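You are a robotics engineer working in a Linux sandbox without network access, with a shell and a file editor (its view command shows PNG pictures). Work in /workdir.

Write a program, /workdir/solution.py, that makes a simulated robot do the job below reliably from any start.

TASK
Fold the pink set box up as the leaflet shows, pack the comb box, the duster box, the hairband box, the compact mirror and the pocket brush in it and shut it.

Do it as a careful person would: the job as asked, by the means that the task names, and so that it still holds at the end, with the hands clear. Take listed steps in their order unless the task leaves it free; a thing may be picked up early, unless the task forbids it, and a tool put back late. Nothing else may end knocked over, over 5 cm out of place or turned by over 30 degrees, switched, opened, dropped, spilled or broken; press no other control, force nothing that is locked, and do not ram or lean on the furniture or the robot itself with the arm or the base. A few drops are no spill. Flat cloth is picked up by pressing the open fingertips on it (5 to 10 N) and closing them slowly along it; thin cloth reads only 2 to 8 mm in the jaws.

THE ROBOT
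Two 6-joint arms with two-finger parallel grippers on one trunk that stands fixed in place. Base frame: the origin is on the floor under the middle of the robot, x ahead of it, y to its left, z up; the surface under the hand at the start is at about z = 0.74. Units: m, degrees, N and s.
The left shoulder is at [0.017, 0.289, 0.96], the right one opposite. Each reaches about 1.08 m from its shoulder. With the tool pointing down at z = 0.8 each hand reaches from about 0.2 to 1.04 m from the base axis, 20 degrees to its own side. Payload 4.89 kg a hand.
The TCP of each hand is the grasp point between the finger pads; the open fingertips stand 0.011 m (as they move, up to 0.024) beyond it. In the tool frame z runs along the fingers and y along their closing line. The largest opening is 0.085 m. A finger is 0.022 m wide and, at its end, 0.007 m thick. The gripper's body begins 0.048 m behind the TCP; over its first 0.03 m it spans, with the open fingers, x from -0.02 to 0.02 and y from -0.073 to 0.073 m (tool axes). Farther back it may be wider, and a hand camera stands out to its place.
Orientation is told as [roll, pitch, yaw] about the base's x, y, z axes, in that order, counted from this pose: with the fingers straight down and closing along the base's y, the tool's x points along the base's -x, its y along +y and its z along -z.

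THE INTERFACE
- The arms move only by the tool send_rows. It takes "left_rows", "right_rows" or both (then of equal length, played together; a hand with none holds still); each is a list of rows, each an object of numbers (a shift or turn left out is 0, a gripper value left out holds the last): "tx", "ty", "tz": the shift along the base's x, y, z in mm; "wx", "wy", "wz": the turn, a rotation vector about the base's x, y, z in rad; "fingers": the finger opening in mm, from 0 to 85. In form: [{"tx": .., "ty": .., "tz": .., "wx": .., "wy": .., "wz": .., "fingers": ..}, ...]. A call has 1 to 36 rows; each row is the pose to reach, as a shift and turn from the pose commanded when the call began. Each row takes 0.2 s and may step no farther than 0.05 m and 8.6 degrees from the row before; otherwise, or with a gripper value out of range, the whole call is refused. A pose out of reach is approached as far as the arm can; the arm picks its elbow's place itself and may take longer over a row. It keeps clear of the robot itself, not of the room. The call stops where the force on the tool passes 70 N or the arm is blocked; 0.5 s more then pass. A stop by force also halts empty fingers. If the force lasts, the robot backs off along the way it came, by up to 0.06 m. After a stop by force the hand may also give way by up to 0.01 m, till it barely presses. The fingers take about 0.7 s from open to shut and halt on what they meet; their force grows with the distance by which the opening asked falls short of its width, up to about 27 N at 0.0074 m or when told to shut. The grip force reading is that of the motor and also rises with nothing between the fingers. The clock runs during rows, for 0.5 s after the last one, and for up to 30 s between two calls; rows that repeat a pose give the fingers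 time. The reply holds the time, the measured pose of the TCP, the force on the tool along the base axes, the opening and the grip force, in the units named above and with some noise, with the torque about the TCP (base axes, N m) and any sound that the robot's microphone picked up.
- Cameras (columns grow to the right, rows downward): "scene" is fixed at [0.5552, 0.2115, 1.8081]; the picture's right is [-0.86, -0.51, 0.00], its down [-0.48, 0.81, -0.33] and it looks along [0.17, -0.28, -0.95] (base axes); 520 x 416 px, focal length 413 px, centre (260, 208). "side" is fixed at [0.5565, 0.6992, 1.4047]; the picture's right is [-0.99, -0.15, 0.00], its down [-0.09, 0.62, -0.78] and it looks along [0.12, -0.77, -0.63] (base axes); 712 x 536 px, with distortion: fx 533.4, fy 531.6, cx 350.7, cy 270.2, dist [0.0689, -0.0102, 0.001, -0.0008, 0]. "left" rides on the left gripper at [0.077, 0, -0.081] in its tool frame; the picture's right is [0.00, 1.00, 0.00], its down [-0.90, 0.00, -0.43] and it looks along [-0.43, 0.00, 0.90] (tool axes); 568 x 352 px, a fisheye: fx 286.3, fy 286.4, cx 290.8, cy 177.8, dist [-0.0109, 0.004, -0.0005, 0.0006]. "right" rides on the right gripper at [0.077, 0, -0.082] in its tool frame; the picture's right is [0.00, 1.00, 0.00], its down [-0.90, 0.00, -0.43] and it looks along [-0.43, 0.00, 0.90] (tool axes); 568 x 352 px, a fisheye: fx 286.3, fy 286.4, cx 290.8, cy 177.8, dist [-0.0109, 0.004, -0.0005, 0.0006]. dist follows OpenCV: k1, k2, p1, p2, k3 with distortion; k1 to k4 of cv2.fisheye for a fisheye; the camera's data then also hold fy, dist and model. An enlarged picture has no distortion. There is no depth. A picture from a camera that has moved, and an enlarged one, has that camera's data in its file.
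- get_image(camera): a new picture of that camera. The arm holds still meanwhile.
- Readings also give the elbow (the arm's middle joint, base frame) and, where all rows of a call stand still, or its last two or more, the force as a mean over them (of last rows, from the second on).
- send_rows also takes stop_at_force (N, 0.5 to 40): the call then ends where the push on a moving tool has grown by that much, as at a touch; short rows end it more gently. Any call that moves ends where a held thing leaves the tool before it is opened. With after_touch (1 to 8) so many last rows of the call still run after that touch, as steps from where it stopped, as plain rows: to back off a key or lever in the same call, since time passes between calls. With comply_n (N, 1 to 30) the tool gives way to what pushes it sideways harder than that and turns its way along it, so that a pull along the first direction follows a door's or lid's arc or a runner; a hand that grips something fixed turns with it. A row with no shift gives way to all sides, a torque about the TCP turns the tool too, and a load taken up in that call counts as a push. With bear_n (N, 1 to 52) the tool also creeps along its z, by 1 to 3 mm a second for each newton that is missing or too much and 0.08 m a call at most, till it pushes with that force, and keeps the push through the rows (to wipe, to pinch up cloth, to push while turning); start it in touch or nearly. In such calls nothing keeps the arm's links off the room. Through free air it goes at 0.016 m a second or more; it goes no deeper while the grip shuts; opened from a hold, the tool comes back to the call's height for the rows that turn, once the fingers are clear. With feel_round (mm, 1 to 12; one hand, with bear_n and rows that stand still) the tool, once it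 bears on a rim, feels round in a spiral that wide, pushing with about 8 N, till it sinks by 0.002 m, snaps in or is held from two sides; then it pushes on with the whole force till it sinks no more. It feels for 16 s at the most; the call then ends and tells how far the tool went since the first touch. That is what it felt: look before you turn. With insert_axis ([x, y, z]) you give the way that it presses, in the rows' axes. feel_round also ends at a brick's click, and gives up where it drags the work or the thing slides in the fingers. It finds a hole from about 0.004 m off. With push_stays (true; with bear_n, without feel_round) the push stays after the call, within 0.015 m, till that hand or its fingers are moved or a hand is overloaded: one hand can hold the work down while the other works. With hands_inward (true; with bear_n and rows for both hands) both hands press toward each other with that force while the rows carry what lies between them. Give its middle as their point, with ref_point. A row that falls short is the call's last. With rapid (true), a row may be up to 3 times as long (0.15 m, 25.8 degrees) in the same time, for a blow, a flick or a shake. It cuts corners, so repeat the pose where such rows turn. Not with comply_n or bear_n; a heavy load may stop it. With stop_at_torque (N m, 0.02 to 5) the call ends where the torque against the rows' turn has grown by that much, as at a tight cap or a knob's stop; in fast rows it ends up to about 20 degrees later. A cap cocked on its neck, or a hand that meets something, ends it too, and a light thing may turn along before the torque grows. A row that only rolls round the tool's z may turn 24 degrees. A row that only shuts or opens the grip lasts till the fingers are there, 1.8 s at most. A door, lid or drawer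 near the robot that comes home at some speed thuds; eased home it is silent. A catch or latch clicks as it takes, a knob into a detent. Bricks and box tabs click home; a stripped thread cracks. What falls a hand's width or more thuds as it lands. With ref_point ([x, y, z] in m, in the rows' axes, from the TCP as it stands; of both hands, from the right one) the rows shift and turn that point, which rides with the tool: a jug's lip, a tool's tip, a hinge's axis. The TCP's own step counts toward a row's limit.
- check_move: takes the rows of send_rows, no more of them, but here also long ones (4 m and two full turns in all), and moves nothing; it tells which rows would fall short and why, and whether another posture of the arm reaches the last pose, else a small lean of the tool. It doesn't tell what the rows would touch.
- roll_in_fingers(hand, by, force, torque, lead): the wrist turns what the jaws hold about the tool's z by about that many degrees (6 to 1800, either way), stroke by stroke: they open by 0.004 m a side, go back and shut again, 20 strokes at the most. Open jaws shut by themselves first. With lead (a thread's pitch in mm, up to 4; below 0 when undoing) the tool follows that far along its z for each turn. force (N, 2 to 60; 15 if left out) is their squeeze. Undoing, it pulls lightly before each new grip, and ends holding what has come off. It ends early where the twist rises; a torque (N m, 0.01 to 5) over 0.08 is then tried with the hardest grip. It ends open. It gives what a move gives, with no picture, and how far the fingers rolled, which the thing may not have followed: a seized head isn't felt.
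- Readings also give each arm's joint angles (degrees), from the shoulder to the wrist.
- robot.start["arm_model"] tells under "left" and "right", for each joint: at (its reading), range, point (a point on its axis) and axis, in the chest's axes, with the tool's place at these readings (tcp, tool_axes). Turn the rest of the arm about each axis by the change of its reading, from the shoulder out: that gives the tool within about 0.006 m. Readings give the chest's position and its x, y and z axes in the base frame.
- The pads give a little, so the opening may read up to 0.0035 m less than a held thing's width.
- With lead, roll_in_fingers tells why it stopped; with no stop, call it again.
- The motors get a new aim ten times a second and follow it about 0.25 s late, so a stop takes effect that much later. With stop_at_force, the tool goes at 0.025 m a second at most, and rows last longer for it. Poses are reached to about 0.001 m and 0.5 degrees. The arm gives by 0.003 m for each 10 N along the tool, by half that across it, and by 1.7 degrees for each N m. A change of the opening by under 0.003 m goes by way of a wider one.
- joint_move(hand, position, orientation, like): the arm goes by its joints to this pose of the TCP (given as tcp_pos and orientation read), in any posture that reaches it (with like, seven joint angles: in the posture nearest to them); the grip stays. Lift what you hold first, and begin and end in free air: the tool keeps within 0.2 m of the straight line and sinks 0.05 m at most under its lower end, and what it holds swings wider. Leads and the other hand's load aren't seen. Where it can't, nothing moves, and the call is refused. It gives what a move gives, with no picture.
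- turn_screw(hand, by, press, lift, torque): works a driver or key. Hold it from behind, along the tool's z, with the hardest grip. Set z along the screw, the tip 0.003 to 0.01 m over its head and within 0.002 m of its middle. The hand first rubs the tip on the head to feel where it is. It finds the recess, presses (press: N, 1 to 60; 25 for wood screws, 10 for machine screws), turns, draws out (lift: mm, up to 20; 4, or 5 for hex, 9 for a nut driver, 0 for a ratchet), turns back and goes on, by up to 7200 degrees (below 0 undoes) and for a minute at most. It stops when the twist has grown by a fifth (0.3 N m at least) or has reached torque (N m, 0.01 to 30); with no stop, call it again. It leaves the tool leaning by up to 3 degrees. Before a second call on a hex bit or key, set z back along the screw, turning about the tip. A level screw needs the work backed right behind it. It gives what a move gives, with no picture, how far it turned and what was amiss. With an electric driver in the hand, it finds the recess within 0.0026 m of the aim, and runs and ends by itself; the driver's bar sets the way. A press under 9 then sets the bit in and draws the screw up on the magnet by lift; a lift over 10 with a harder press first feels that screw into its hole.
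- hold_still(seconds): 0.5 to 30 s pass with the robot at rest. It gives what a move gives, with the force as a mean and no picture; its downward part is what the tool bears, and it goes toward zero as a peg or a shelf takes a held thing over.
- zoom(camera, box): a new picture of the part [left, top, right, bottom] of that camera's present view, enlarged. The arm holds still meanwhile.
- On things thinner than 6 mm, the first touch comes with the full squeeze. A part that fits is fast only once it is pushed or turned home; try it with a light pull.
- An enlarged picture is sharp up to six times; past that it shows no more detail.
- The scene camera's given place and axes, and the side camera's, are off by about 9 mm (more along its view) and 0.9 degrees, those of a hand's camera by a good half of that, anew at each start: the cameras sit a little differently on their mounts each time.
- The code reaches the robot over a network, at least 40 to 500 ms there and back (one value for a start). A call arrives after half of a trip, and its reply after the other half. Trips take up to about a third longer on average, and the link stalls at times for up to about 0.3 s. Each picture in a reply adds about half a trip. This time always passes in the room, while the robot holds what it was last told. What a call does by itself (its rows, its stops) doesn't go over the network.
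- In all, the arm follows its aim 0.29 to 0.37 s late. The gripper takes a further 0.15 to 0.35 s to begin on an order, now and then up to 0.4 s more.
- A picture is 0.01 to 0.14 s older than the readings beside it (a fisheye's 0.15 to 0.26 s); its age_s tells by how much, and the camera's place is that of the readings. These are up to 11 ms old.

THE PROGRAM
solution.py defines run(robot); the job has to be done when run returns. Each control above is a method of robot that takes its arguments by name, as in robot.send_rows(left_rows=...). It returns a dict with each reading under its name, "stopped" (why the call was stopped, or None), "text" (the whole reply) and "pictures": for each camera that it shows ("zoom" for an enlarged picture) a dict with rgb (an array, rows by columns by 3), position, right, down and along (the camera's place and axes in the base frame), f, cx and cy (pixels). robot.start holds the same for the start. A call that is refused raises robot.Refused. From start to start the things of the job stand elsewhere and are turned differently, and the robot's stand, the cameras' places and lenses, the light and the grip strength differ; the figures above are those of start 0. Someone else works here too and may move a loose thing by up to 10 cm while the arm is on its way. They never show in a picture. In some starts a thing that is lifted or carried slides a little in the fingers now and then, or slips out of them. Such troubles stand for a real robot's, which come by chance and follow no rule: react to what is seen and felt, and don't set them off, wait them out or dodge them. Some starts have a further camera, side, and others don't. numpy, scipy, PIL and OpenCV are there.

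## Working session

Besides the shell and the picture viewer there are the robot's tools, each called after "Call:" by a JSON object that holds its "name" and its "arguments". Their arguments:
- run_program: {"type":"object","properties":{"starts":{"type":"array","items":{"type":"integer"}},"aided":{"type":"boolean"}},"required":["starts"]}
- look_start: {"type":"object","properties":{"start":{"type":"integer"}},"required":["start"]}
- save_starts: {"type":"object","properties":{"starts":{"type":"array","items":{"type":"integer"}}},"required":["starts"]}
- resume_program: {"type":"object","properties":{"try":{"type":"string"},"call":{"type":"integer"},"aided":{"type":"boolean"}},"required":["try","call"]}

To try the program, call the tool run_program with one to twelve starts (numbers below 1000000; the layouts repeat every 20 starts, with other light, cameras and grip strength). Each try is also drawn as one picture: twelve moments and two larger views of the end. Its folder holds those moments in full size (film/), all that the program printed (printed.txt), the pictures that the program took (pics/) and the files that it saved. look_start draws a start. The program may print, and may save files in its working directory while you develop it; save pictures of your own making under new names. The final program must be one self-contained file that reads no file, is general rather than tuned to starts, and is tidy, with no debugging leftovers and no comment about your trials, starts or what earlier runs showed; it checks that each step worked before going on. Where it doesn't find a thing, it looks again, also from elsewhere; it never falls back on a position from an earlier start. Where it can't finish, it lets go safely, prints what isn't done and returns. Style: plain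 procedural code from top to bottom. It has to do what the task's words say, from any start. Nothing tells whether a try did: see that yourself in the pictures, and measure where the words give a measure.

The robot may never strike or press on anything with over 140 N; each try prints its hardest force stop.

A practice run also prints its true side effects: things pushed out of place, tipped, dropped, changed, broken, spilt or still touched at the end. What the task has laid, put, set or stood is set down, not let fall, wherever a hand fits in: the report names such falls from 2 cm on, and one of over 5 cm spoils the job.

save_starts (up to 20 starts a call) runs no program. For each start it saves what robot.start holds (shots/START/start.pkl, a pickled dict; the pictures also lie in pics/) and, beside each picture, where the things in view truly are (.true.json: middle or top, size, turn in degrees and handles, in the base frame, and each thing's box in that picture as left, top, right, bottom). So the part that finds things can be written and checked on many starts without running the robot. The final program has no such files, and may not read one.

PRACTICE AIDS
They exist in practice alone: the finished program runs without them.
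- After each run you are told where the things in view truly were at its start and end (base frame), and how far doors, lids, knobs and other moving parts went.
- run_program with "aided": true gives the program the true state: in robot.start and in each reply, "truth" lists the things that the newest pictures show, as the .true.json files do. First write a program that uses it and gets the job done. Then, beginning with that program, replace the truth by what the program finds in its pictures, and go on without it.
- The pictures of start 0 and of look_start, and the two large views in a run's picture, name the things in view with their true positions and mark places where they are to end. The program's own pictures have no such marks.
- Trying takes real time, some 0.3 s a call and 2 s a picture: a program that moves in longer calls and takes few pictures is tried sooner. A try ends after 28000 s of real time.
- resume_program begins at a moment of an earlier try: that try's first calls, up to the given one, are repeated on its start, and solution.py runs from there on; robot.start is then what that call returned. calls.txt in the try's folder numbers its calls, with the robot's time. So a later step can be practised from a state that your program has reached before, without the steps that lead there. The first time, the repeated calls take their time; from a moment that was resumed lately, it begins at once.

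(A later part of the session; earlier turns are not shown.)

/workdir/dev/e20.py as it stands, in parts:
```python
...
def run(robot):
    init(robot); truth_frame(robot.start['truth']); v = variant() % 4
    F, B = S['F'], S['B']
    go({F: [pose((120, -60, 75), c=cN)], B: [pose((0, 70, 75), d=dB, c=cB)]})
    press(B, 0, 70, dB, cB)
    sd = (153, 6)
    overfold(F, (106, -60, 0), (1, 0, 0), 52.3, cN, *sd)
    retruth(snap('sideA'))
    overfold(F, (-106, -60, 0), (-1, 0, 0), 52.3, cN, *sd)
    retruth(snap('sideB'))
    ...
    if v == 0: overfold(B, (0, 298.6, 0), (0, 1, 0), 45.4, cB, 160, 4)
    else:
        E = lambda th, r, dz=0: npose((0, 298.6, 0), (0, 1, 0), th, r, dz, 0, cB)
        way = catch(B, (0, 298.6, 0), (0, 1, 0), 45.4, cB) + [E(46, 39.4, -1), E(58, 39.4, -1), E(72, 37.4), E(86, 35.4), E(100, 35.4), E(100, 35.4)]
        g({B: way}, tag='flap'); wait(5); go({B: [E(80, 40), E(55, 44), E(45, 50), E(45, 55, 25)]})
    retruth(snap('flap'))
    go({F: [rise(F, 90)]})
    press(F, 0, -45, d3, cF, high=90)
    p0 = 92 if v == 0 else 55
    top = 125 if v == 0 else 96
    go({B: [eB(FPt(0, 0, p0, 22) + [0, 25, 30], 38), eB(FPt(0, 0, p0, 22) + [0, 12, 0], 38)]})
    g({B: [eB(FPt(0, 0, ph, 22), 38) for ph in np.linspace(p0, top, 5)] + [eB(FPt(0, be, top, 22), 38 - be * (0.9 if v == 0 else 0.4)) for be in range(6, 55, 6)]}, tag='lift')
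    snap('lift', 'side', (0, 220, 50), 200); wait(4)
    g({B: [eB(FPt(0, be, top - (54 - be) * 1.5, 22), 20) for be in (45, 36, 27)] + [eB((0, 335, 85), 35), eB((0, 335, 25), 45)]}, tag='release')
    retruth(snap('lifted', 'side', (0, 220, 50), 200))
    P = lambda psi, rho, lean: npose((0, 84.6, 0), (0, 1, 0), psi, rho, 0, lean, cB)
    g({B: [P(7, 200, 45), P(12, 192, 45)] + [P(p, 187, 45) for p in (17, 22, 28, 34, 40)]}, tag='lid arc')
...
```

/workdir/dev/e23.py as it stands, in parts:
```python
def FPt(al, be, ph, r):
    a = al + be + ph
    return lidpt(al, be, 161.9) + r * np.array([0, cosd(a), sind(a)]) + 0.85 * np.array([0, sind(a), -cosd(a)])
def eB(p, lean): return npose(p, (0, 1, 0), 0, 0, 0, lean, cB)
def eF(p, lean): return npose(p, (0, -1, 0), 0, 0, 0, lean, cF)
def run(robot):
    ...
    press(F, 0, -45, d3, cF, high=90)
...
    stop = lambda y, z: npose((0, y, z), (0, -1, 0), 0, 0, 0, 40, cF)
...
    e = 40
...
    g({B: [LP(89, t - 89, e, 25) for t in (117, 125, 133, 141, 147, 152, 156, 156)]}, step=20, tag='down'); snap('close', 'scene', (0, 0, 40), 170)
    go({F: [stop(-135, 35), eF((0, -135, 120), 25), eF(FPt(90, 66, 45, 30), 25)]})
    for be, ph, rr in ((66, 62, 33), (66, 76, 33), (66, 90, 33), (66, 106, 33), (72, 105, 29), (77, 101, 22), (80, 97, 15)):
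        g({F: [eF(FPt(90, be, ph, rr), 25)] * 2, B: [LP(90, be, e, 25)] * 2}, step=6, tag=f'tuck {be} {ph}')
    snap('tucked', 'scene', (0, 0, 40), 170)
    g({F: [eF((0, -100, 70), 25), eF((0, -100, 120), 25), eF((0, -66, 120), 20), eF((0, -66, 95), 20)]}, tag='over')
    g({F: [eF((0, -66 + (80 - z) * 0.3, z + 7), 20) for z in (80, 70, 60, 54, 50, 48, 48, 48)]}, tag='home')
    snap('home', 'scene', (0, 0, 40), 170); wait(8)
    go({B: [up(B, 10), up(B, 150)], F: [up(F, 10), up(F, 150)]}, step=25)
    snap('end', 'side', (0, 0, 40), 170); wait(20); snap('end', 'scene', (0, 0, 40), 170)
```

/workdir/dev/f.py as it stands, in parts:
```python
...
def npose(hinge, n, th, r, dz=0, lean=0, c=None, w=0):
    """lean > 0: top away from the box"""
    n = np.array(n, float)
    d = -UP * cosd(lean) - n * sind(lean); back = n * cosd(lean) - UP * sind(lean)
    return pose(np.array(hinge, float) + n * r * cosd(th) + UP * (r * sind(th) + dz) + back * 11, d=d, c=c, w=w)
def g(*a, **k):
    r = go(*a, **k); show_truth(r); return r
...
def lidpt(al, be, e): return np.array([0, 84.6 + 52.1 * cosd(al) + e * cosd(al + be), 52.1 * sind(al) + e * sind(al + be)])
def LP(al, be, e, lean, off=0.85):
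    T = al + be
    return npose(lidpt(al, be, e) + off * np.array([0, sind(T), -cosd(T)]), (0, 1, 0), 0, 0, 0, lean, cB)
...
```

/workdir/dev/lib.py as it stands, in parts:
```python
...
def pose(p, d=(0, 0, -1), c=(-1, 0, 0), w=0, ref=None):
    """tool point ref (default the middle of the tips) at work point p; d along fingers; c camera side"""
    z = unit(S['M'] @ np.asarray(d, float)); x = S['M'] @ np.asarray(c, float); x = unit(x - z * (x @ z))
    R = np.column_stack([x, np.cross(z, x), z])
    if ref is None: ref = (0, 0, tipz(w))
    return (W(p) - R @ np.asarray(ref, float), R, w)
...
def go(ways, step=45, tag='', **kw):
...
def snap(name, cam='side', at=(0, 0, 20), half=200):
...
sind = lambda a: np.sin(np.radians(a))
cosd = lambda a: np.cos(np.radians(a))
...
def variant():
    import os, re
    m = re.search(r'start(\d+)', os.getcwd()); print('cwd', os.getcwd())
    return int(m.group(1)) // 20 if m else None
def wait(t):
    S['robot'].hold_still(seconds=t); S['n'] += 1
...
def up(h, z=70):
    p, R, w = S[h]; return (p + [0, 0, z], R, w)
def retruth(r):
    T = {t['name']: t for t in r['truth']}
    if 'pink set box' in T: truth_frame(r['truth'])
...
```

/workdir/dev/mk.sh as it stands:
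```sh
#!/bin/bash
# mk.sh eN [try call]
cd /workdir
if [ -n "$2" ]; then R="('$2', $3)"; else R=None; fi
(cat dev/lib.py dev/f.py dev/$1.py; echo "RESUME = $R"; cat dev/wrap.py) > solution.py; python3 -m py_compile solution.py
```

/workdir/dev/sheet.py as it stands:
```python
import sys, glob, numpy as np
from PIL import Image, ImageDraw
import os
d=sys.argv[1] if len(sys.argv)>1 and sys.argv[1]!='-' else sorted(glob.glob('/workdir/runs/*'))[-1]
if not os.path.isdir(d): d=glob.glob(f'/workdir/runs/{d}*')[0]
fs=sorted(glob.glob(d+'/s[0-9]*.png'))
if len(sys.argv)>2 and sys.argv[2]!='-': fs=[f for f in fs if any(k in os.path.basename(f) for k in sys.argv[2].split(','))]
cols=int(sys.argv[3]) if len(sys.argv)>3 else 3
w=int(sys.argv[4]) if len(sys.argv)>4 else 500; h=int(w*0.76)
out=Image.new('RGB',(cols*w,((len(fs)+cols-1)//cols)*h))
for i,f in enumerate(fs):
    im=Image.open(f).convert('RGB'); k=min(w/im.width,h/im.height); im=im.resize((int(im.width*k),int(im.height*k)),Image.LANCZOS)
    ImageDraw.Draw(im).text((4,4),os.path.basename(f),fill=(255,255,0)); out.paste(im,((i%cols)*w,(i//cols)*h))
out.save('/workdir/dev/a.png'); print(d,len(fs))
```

Call:
{"name": "resume_program", "arguments": {"try": "026_start11", "call": 65, "aided": true}}

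```text
start 11: the program ran to its end; ended at 255 s after 35 calls; force stops 1, the hardest at 70 N; side effects: none; picture: runs/028_start11/film.png
truly, at the start (base frame, m): pink set box middle [0.679, 0.159, 0.741], turned 162.0 degrees; comb box middle [0.719, -0.364, 0.748], turned 169.0 degrees; pink set box inside top [0.679, 0.158, 0.742], turned 162.0 degrees; duster box middle [0.506, -0.296, 0.753], turned 103.0 degrees; hairband box middle [0.805, -0.23, 0.751], turned -42.0 degrees; compact mirror middle [0.568, 0.443, 0.748], turned 58.0 degrees; pocket brush middle [0.7, 0.472, 0.752], turned -32.0 degrees; pink set box inner wall middle [0.732, 0.318, 0.741], turned to -0.0 degrees (shut 90.0, open 0.0); pink set box wall top middle [0.723, 0.291, 0.741], turned to -0.0 degrees (shut 90.0, open 0.0); pink set box right front ear middle [0.59, 0.307, 0.741], turned to -0.0 degrees (shut 90.0, open 0.0); pink set box lid flap middle [0.578, -0.145, 0.741], turned to 0.0 degrees (shut 90.0, open 0.0); pink set box front wall middle [0.714, 0.264, 0.741], turned to -0.0 degrees (shut 90.0, open 0.0); pink set box lid middle [0.61, -0.047, 0.741], turned to 0.0 degrees (shut 90.0, open 0.0); pink set box right lid wing middle [0.492, -0.012, 0.741], turned to 0.0 degrees (shut 90.0, open 0.0); pink set box left front ear middle [0.84, 0.223, 0.741], turned to -0.0 degrees (shut 90.0, open 0.0); pink set box left lid wing middle [0.726, -0.09, 0.741], turned to 0.0 degrees (shut 90.0, open 0.0)
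truly, at the end (base frame, m): pink set box middle [0.696, 0.193, 0.741], turned 162.0 degrees; comb box middle [0.719, -0.364, 0.748], turned 169.0 degrees; pink set box inside top [0.696, 0.192, 0.742], turned 162.0 degrees; duster box middle [0.506, -0.296, 0.753], turned 103.0 degrees; hairband box middle [0.805, -0.23, 0.751], turned -42.0 degrees; compact mirror middle [0.568, 0.443, 0.748], turned 58.0 degrees; pocket brush middle [0.7, 0.472, 0.752], turned -32.0 degrees; pink set box lid flap middle [0.674, 0.126, 0.907], turned to 102.6 degrees (shut 90.0, open 0.0); pink set box wall top middle [0.723, 0.274, 0.795], turned to 40.4 degrees (shut 90.0, open 0.0); pink set box lid middle [0.661, 0.087, 0.839], turned to 82.4 degrees (shut 90.0, open 0.0); pink set box inner wall middle [0.715, 0.25, 0.79], turned to 68.7 degrees (shut 90.0, open 0.0); pink set box front wall middle [0.723, 0.275, 0.767], turned to 87.1 degrees (shut 90.0, open 0.0); pink set box right lid wing middle [0.57, 0.139, 0.838], turned to 90.0 degrees (shut 90.0, open 0.0); pink set box right front ear middle [0.647, 0.296, 0.769], turned to 89.2 degrees (shut 90.0, open 0.0); pink set box left lid wing middle [0.765, 0.075, 0.838], turned to 91.0 degrees (shut 90.0, open 0.0); pink set box left front ear middle [0.797, 0.246, 0.769], turned to 89.2 degrees (shut 90.0, open 0.0)
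truly, parts that move: pink set box inner wall turns from 90 (shut) to 0 (open) degrees: -0 at the start, -0 to 126.5 on the way, 68.7 at the end; pink set box wall top turns from 90 (shut) to 0 (open) degrees: -0 at the start, -0 to 89.8 on the way, 40.4 at the end; pink set box right front ear turns from 90 (shut) to 0 (open) degrees: -0 at the start, -24 to 159.8 on the way, 89.2 at the end; pink set box lid flap turns from 90 (shut) to 0 (open) degrees: 0 at the start, 0 to 172 on the way, 102.6 at the end; pink set box front wall turns from 90 (shut) to 0 (open) degrees: -0 at the start, -0 to 90.8 on the way, 87.1 at the end; pink set box lid turns from 90 (shut) to 0 (open) degrees: 0 at the start, -0.4 to 128.7 on the way, 82.4 at the end; pink set box right lid wing turns from 90 (shut) to 0 (open) degrees: 0 at the start, 0 to 156 on the way, 90 at the end; pink set box left front ear turns from 90 (shut) to 0 (open) degrees: -0 at the start, -27.7 to 160.2 on the way, 89.2 at the end
```

```bash
cd /workdir; python3 dev/lg.py 028_start11 60; python3 dev/sheet.py 028_start11 arc,slide,crease,rest,close,left,end 4 400
```

```text
== 028_start11
60 over l(-1,-2,17)  | flap=162
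63 snap flap | flap=95
68 lid l(-2,-3,18) r(-0,20,5) | box(1, -19, 0) lid=18
69 arc l(-1,-2,18)  | box(2, -21, 0) lid=70
71 slide l(-1,-2,19) r(-1,4,9) | lid=66
73 crease l(-0,-3,18) r(-3,11,3) | lid=99 bw=2
76 rel l(-1,-5,18)  | box(3, -22, 0) lid=55
78  l(-2,-0,4) stops so far: 1, the hardest at 70 N stopped in row 10 (left hand): the force on the tool passed its limit at 70 N (the readings are from after the stop); the commanded pose is now the me | 
79  l(0,-3,5) r(0,10,12) stops so far: 1, the hardest at 70 N | 
80 close (0, 10, 20) l(-1,-2,5) r(2,1,1) stops so far: 1, the hardest at 70 N | box(2, -24, 0) lid=58 iw=92 flap=152
82 close (30, 40) l(-0,-3,7) r(0,7,-0) stops so far: 1, the hardest at 70 N | box(2, -27, 0) lid=55 bw=6 flap=154
84 close (50, 60) l(-0,-13,10) r(-1,20,3) stops so far: 1, the hardest at 70 N | box(2, -32, 0) lid=53 bw=13 flap=171
85 snap close | box(3, -32, 0)
86 close (68, 75) l(1,-17,14) r(-3,33,8) stops so far: 1, the hardest at 70 N | box(4, -38, 0) lid=47 bw=19
87 snap close | box(3, -39, 0)
88 close (80, 84) l(0,-23,16) r(-3,42,16) stops so far: 1, the hardest at 70 N | box(3, -42, 0) lid=43 bw=23
89 close (87, 90) l(0,-26,14) r(-3,47,24) stops so far: 1, the hardest at 70 N | box(4, -43, 0) lid=35 bw=31
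90 snap close | box(4, -44, 0)
92  l(-0,-11,21) stops so far: 1, the hardest at 70 N | 
93 snap left | box(2, -38, 0) lid=113 flap=102 rw=101 lw=102
94 home l(2,-12,17) r(-8,12,43) stops so far: 1, the hardest at 70 N | box(3, -39, 0) wt=76 lid=125 iw=103 rw=118 lw=118
95 snap home | wt=74 iw=105
97  stops so far: 1, the hardest at 70 N | 
98 snap end | box(3, -36, 0) wt=40 lid=82 iw=69 fw=87 rw=90 rfe=89 lw=91 lfe=89
/workdir/runs/028_start11 12
```

View /workdir/dev/a.png

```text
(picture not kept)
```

```bash
cd /workdir; python3 - <<'E'
s=open('/workdir/dev/e20.py').read()
i=s.index("    p0 = 92 if v == 0")
s=s[:i].replace("v = variant() % 4","v = 0")+'''    def J(al, be, tilt, w, back=0):
        u = np.array([0, -sind(tilt), cosd(tilt)])
        return pose(lidpt(al, be, 161.9) + u * (18 + back), d=-u, c=cN, w=w, ref=(0, 0, 24))
    go({B: [J(0, 0, 0, 0, 60), J(0, 0, 0, 70, 60), J(0, 0, 0, 70, 60), J(0, 0, 0, 70, 60), J(0, 0, 0, 70, 20), J(0, 0, 0, 70)]}); g({B: [J(0, 0, 0, 0)] * 2}, tag='pinch')
    g({B: [J(a, min(a, 20), a / 5, 0) for a in (2, 6, 12, 20, 30, 40, 50, 60, 70, 80, 86, 88, 88)]}, tag='raise'); snap('raised', 'side', (0, 100, 90), 200); wait(5)
    g({B: [J(a, b, t, 0) for a, b, t in ((78, 20, 22), (68, 18, 28), (58, 16, 34), (48, 14, 42), (38, 12, 50), (32, 12, 59), (32, 12, 59))]}, tag='recrease'); wait(4)
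    go({B: [J(32, 12, 20, 0)]}); go({B: [J(32, 12, 20, 70)] * 2}); go({B: [J(32, 12, 20, 70, 70)]}); snap('lidrest', 'side', (0, 120, 50), 200)
    stop = lambda y, z: npose((0, y, z), (0, -1, 0), 0, 0, 0, 40, cF)
    go({F: [pose((0, -45, 90), d=d3, c=cF), stop(-100, 90), stop(-100, 35), stop(-86, 35)], B: [eB((0, 350, 200), 30), eB((0, 335, 70), 58)]}); retruth(snap('stop', 'scene', (0, 20, 50), 200))
    e = 40
    go({B: [LP(12, 3, 130, 60)]})
    g({B: [LP(min(89, t - 6), t - min(89, t - 6), 130, np.clip(108 - t, 30, 60)) for t in (24, 30, 36, 44, 52, 60, 69, 77, 85, 93, 101, 109)]}, step=20, tag='up'); snap('up', 'scene', (0, 0, 40), 170)
    g({B: [LP(89, 20, e, 30)]}, step=20, tag='slide')
    g({B: [LP(89, t - 89, e, 25) for t in (117, 125, 133, 141, 147, 152, 156, 156)]}, step=20, tag='down'); snap('close', 'scene', (0, 0, 40), 170)
    go({F: [stop(-135, 35), eF((0, -135, 120), 25), eF(FPt(90, 66, 45, 30), 25)]})
    for be, ph, rr in ((66, 62, 33), (66, 76, 33), (66, 90, 33), (66, 106, 33), (72, 105, 29), (77, 101, 22), (80, 97, 15)):
        g({F: [eF(FPt(90, be, ph, rr), 25)] * 2, B: [LP(90, be, e, 25)] * 2}, step=6, tag=f'tuck {be} {ph}')
    snap('tucked', 'scene', (0, 0, 40), 170)
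    g({F: [eF((0, -100, 70), 25), eF((0, -100, 120), 25), eF((0, -66, 120), 20), eF((0, -66, 95), 20)]}, tag='over')
    g({F: [eF((0, -66 + (80 - z) * 0.3, z + 7), 20) for z in (80, 70, 60, 54, 50, 48, 48, 48)]}, tag='home')
    snap('home', 'scene', (0, 0, 40), 170); wait(8)
    go({B: [up(B, 10), up(B, 150)], F: [up(F, 10), up(F, 150)]}, step=25)
    snap('end', 'side', (0, 0, 40), 170); wait(20); snap('end', 'scene', (0, 0, 40), 170)
'''
open('/workdir/dev/e23.py','w').write(s)
E
dev/mk.sh e23 026_start11 65; ls runs | tail -2
```

```text
027_start71
028_start11
```

Call:
{"name": "resume_program", "arguments": {"try": "026_start11", "call": 65, "aided": true}}

```text
start 11: the program ran to its end; ended at 268 s after 36 calls; force stops 0; side effects: travel box flap is still touched; picture: runs/029_start11/film.png
truly, at the start (base frame, m): pink set box middle [0.679, 0.159, 0.741], turned 162.0 degrees; comb box middle [0.719, -0.364, 0.748], turned 169.0 degrees; pink set box inside top [0.679, 0.158, 0.742], turned 162.0 degrees; duster box middle [0.506, -0.296, 0.753], turned 103.0 degrees; hairband box middle [0.805, -0.23, 0.751], turned -42.0 degrees; compact mirror middle [0.568, 0.443, 0.748], turned 58.0 degrees; pocket brush middle [0.7, 0.472, 0.752], turned -32.0 degrees; pink set box inner wall middle [0.732, 0.318, 0.741], turned to -0.0 degrees (shut 90.0, open 0.0); pink set box wall top middle [0.723, 0.291, 0.741], turned to -0.0 degrees (shut 90.0, open 0.0); pink set box right front ear middle [0.59, 0.307, 0.741], turned to -0.0 degrees (shut 90.0, open 0.0); pink set box lid flap middle [0.578, -0.145, 0.741], turned to 0.0 degrees (shut 90.0, open 0.0); pink set box front wall middle [0.714, 0.264, 0.741], turned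 to -0.0 degrees (shut 90.0, open 0.0); pink set box lid middle [0.61, -0.047, 0.741], turned to 0.0 degrees (shut 90.0, open 0.0); pink set box right lid wing middle [0.492, -0.012, 0.741], turned to 0.0 degrees (shut 90.0, open 0.0); pink set box left front ear middle [0.84, 0.223, 0.741], turned to -0.0 degrees (shut 90.0, open 0.0); pink set box left lid wing middle [0.726, -0.09, 0.741], turned to 0.0 degrees (shut 90.0, open 0.0)
truly, at the end (base frame, m): pink set box middle [0.694, 0.19, 0.741], turned 162.0 degrees; comb box middle [0.719, -0.364, 0.748], turned 169.0 degrees; pink set box inside top [0.694, 0.189, 0.742], turned 162.0 degrees; duster box middle [0.506, -0.296, 0.753], turned 103.0 degrees; hairband box middle [0.805, -0.23, 0.751], turned -42.0 degrees; compact mirror middle [0.568, 0.443, 0.748], turned 58.0 degrees; pocket brush middle [0.7, 0.472, 0.752], turned -32.0 degrees; pink set box lid flap middle [0.666, 0.104, 0.959], turned to 49.9 degrees (shut 90.0, open 0.0); pink set box lid middle [0.659, 0.084, 0.865], turned to 37.4 degrees (shut 90.0, open 0.0); pink set box right lid wing middle [0.568, 0.136, 0.867], turned to 89.9 degrees (shut 90.0, open 0.0); pink set box left lid wing middle [0.763, 0.072, 0.867], turned to 90.9 degrees (shut 90.0, open 0.0); pink set box wall top middle [0.72, 0.268, 0.793], turned to 87.5 degrees (shut 90.0, open 0.0); pink set box inner wall middle [0.719, 0.266, 0.768], turned to 91.7 degrees (shut 90.0, open 0.0); pink set box front wall middle [0.721, 0.271, 0.767], turned to 89.5 degrees (shut 90.0, open 0.0); pink set box back wall middle [0.663, 0.095, 0.762], turned to 54.9 degrees (shut 90.0, open 0.0); pink set box right back ear middle [0.594, 0.136, 0.767], turned to 89.7 degrees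 (shut 90.0, open 0.0)
truly, parts that move: pink set box inner wall turns from 90 (shut) to 0 (open) degrees: -0 at the start, -0 to 91.7 on the way, 91.7 at the end; pink set box wall top turns from 90 (shut) to 0 (open) degrees: -0 at the start, -0 to 87.7 on the way, 87.5 at the end; pink set box right front ear turns from 90 (shut) to 0 (open) degrees: -0 at the start, -0 to 89.6 on the way, 89.6 at the end; pink set box lid flap turns from 90 (shut) to 0 (open) degrees: 0 at the start, 0 to 113.3 on the way, 49.9 at the end; pink set box front wall turns from 90 (shut) to 0 (open) degrees: -0 at the start, -0 to 89.5 on the way, 89.5 at the end; pink set box lid turns from 90 (shut) to 0 (open) degrees: 0 at the start, -0.6 to 62 on the way, 37.4 at the end; pink set box right lid wing turns from 90 (shut) to 0 (open) degrees: 0 at the start, 0 to 90 on the way, 89.9 at the end; pink set box left front ear turns from 90 (shut) to 0 (open) degrees: -0 at the start, -0 to 89.6 on the way, 89.6 at the end
```

```bash
cd /workdir; R=$(ls runs | tail -1); python3 dev/lg.py $R 66; python3 dev/sheet.py $R raised,lidrest,_up,close,tucked,home,end 4 400
```

```text
== 029_start11
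67 pinch w=1.7 l(-6,3,20)  | flap=89
68 raise w=1.7 l(-4,3,21) r(8,-0,4) right hand out of reach, approached as far as the arm can: row 12 (row 12: joint 3 at its end (1 is at the shoulder); short by 0.009 m and 1.0 degrees | flap=6 lid=10 bw=90
68 !!!!!! FELL SHORT | 
71 recrease w=1.7 l(-4,5,26) r(-1,-7,-6) | box(2, 1, 5) flap=111
76 snap lidrest | box(2, 2, 0) flap=49
78 snap stop | 
80 up  | box(0, -2, 0)
82 slide  | lid=4 bw=84
83 down r(1,2,3) | lid=39 bw=90
86 tuck 66 62 r(2,2,3) | box(0, -3, 0)
90 tuck 72 105 r(1,1,4) | lid=50
91 tuck 77 101 r(0,1,5) | lid=56
92 tuck 80 97 r(-1,3,9) | flap=46
94 over l(1,-2,0) r(0,5,9) | box(0, -4, 0) flap=95 lid=52 lbe=93 rbe=92
95 home r(0,1,4) | box(0, -5, 0) flap=113 lid=62 lbe=91 rbe=90
99 snap end | box(0, -35, 0) flap=50 lid=37 bw=55
/workdir/runs/029_start11 8
```

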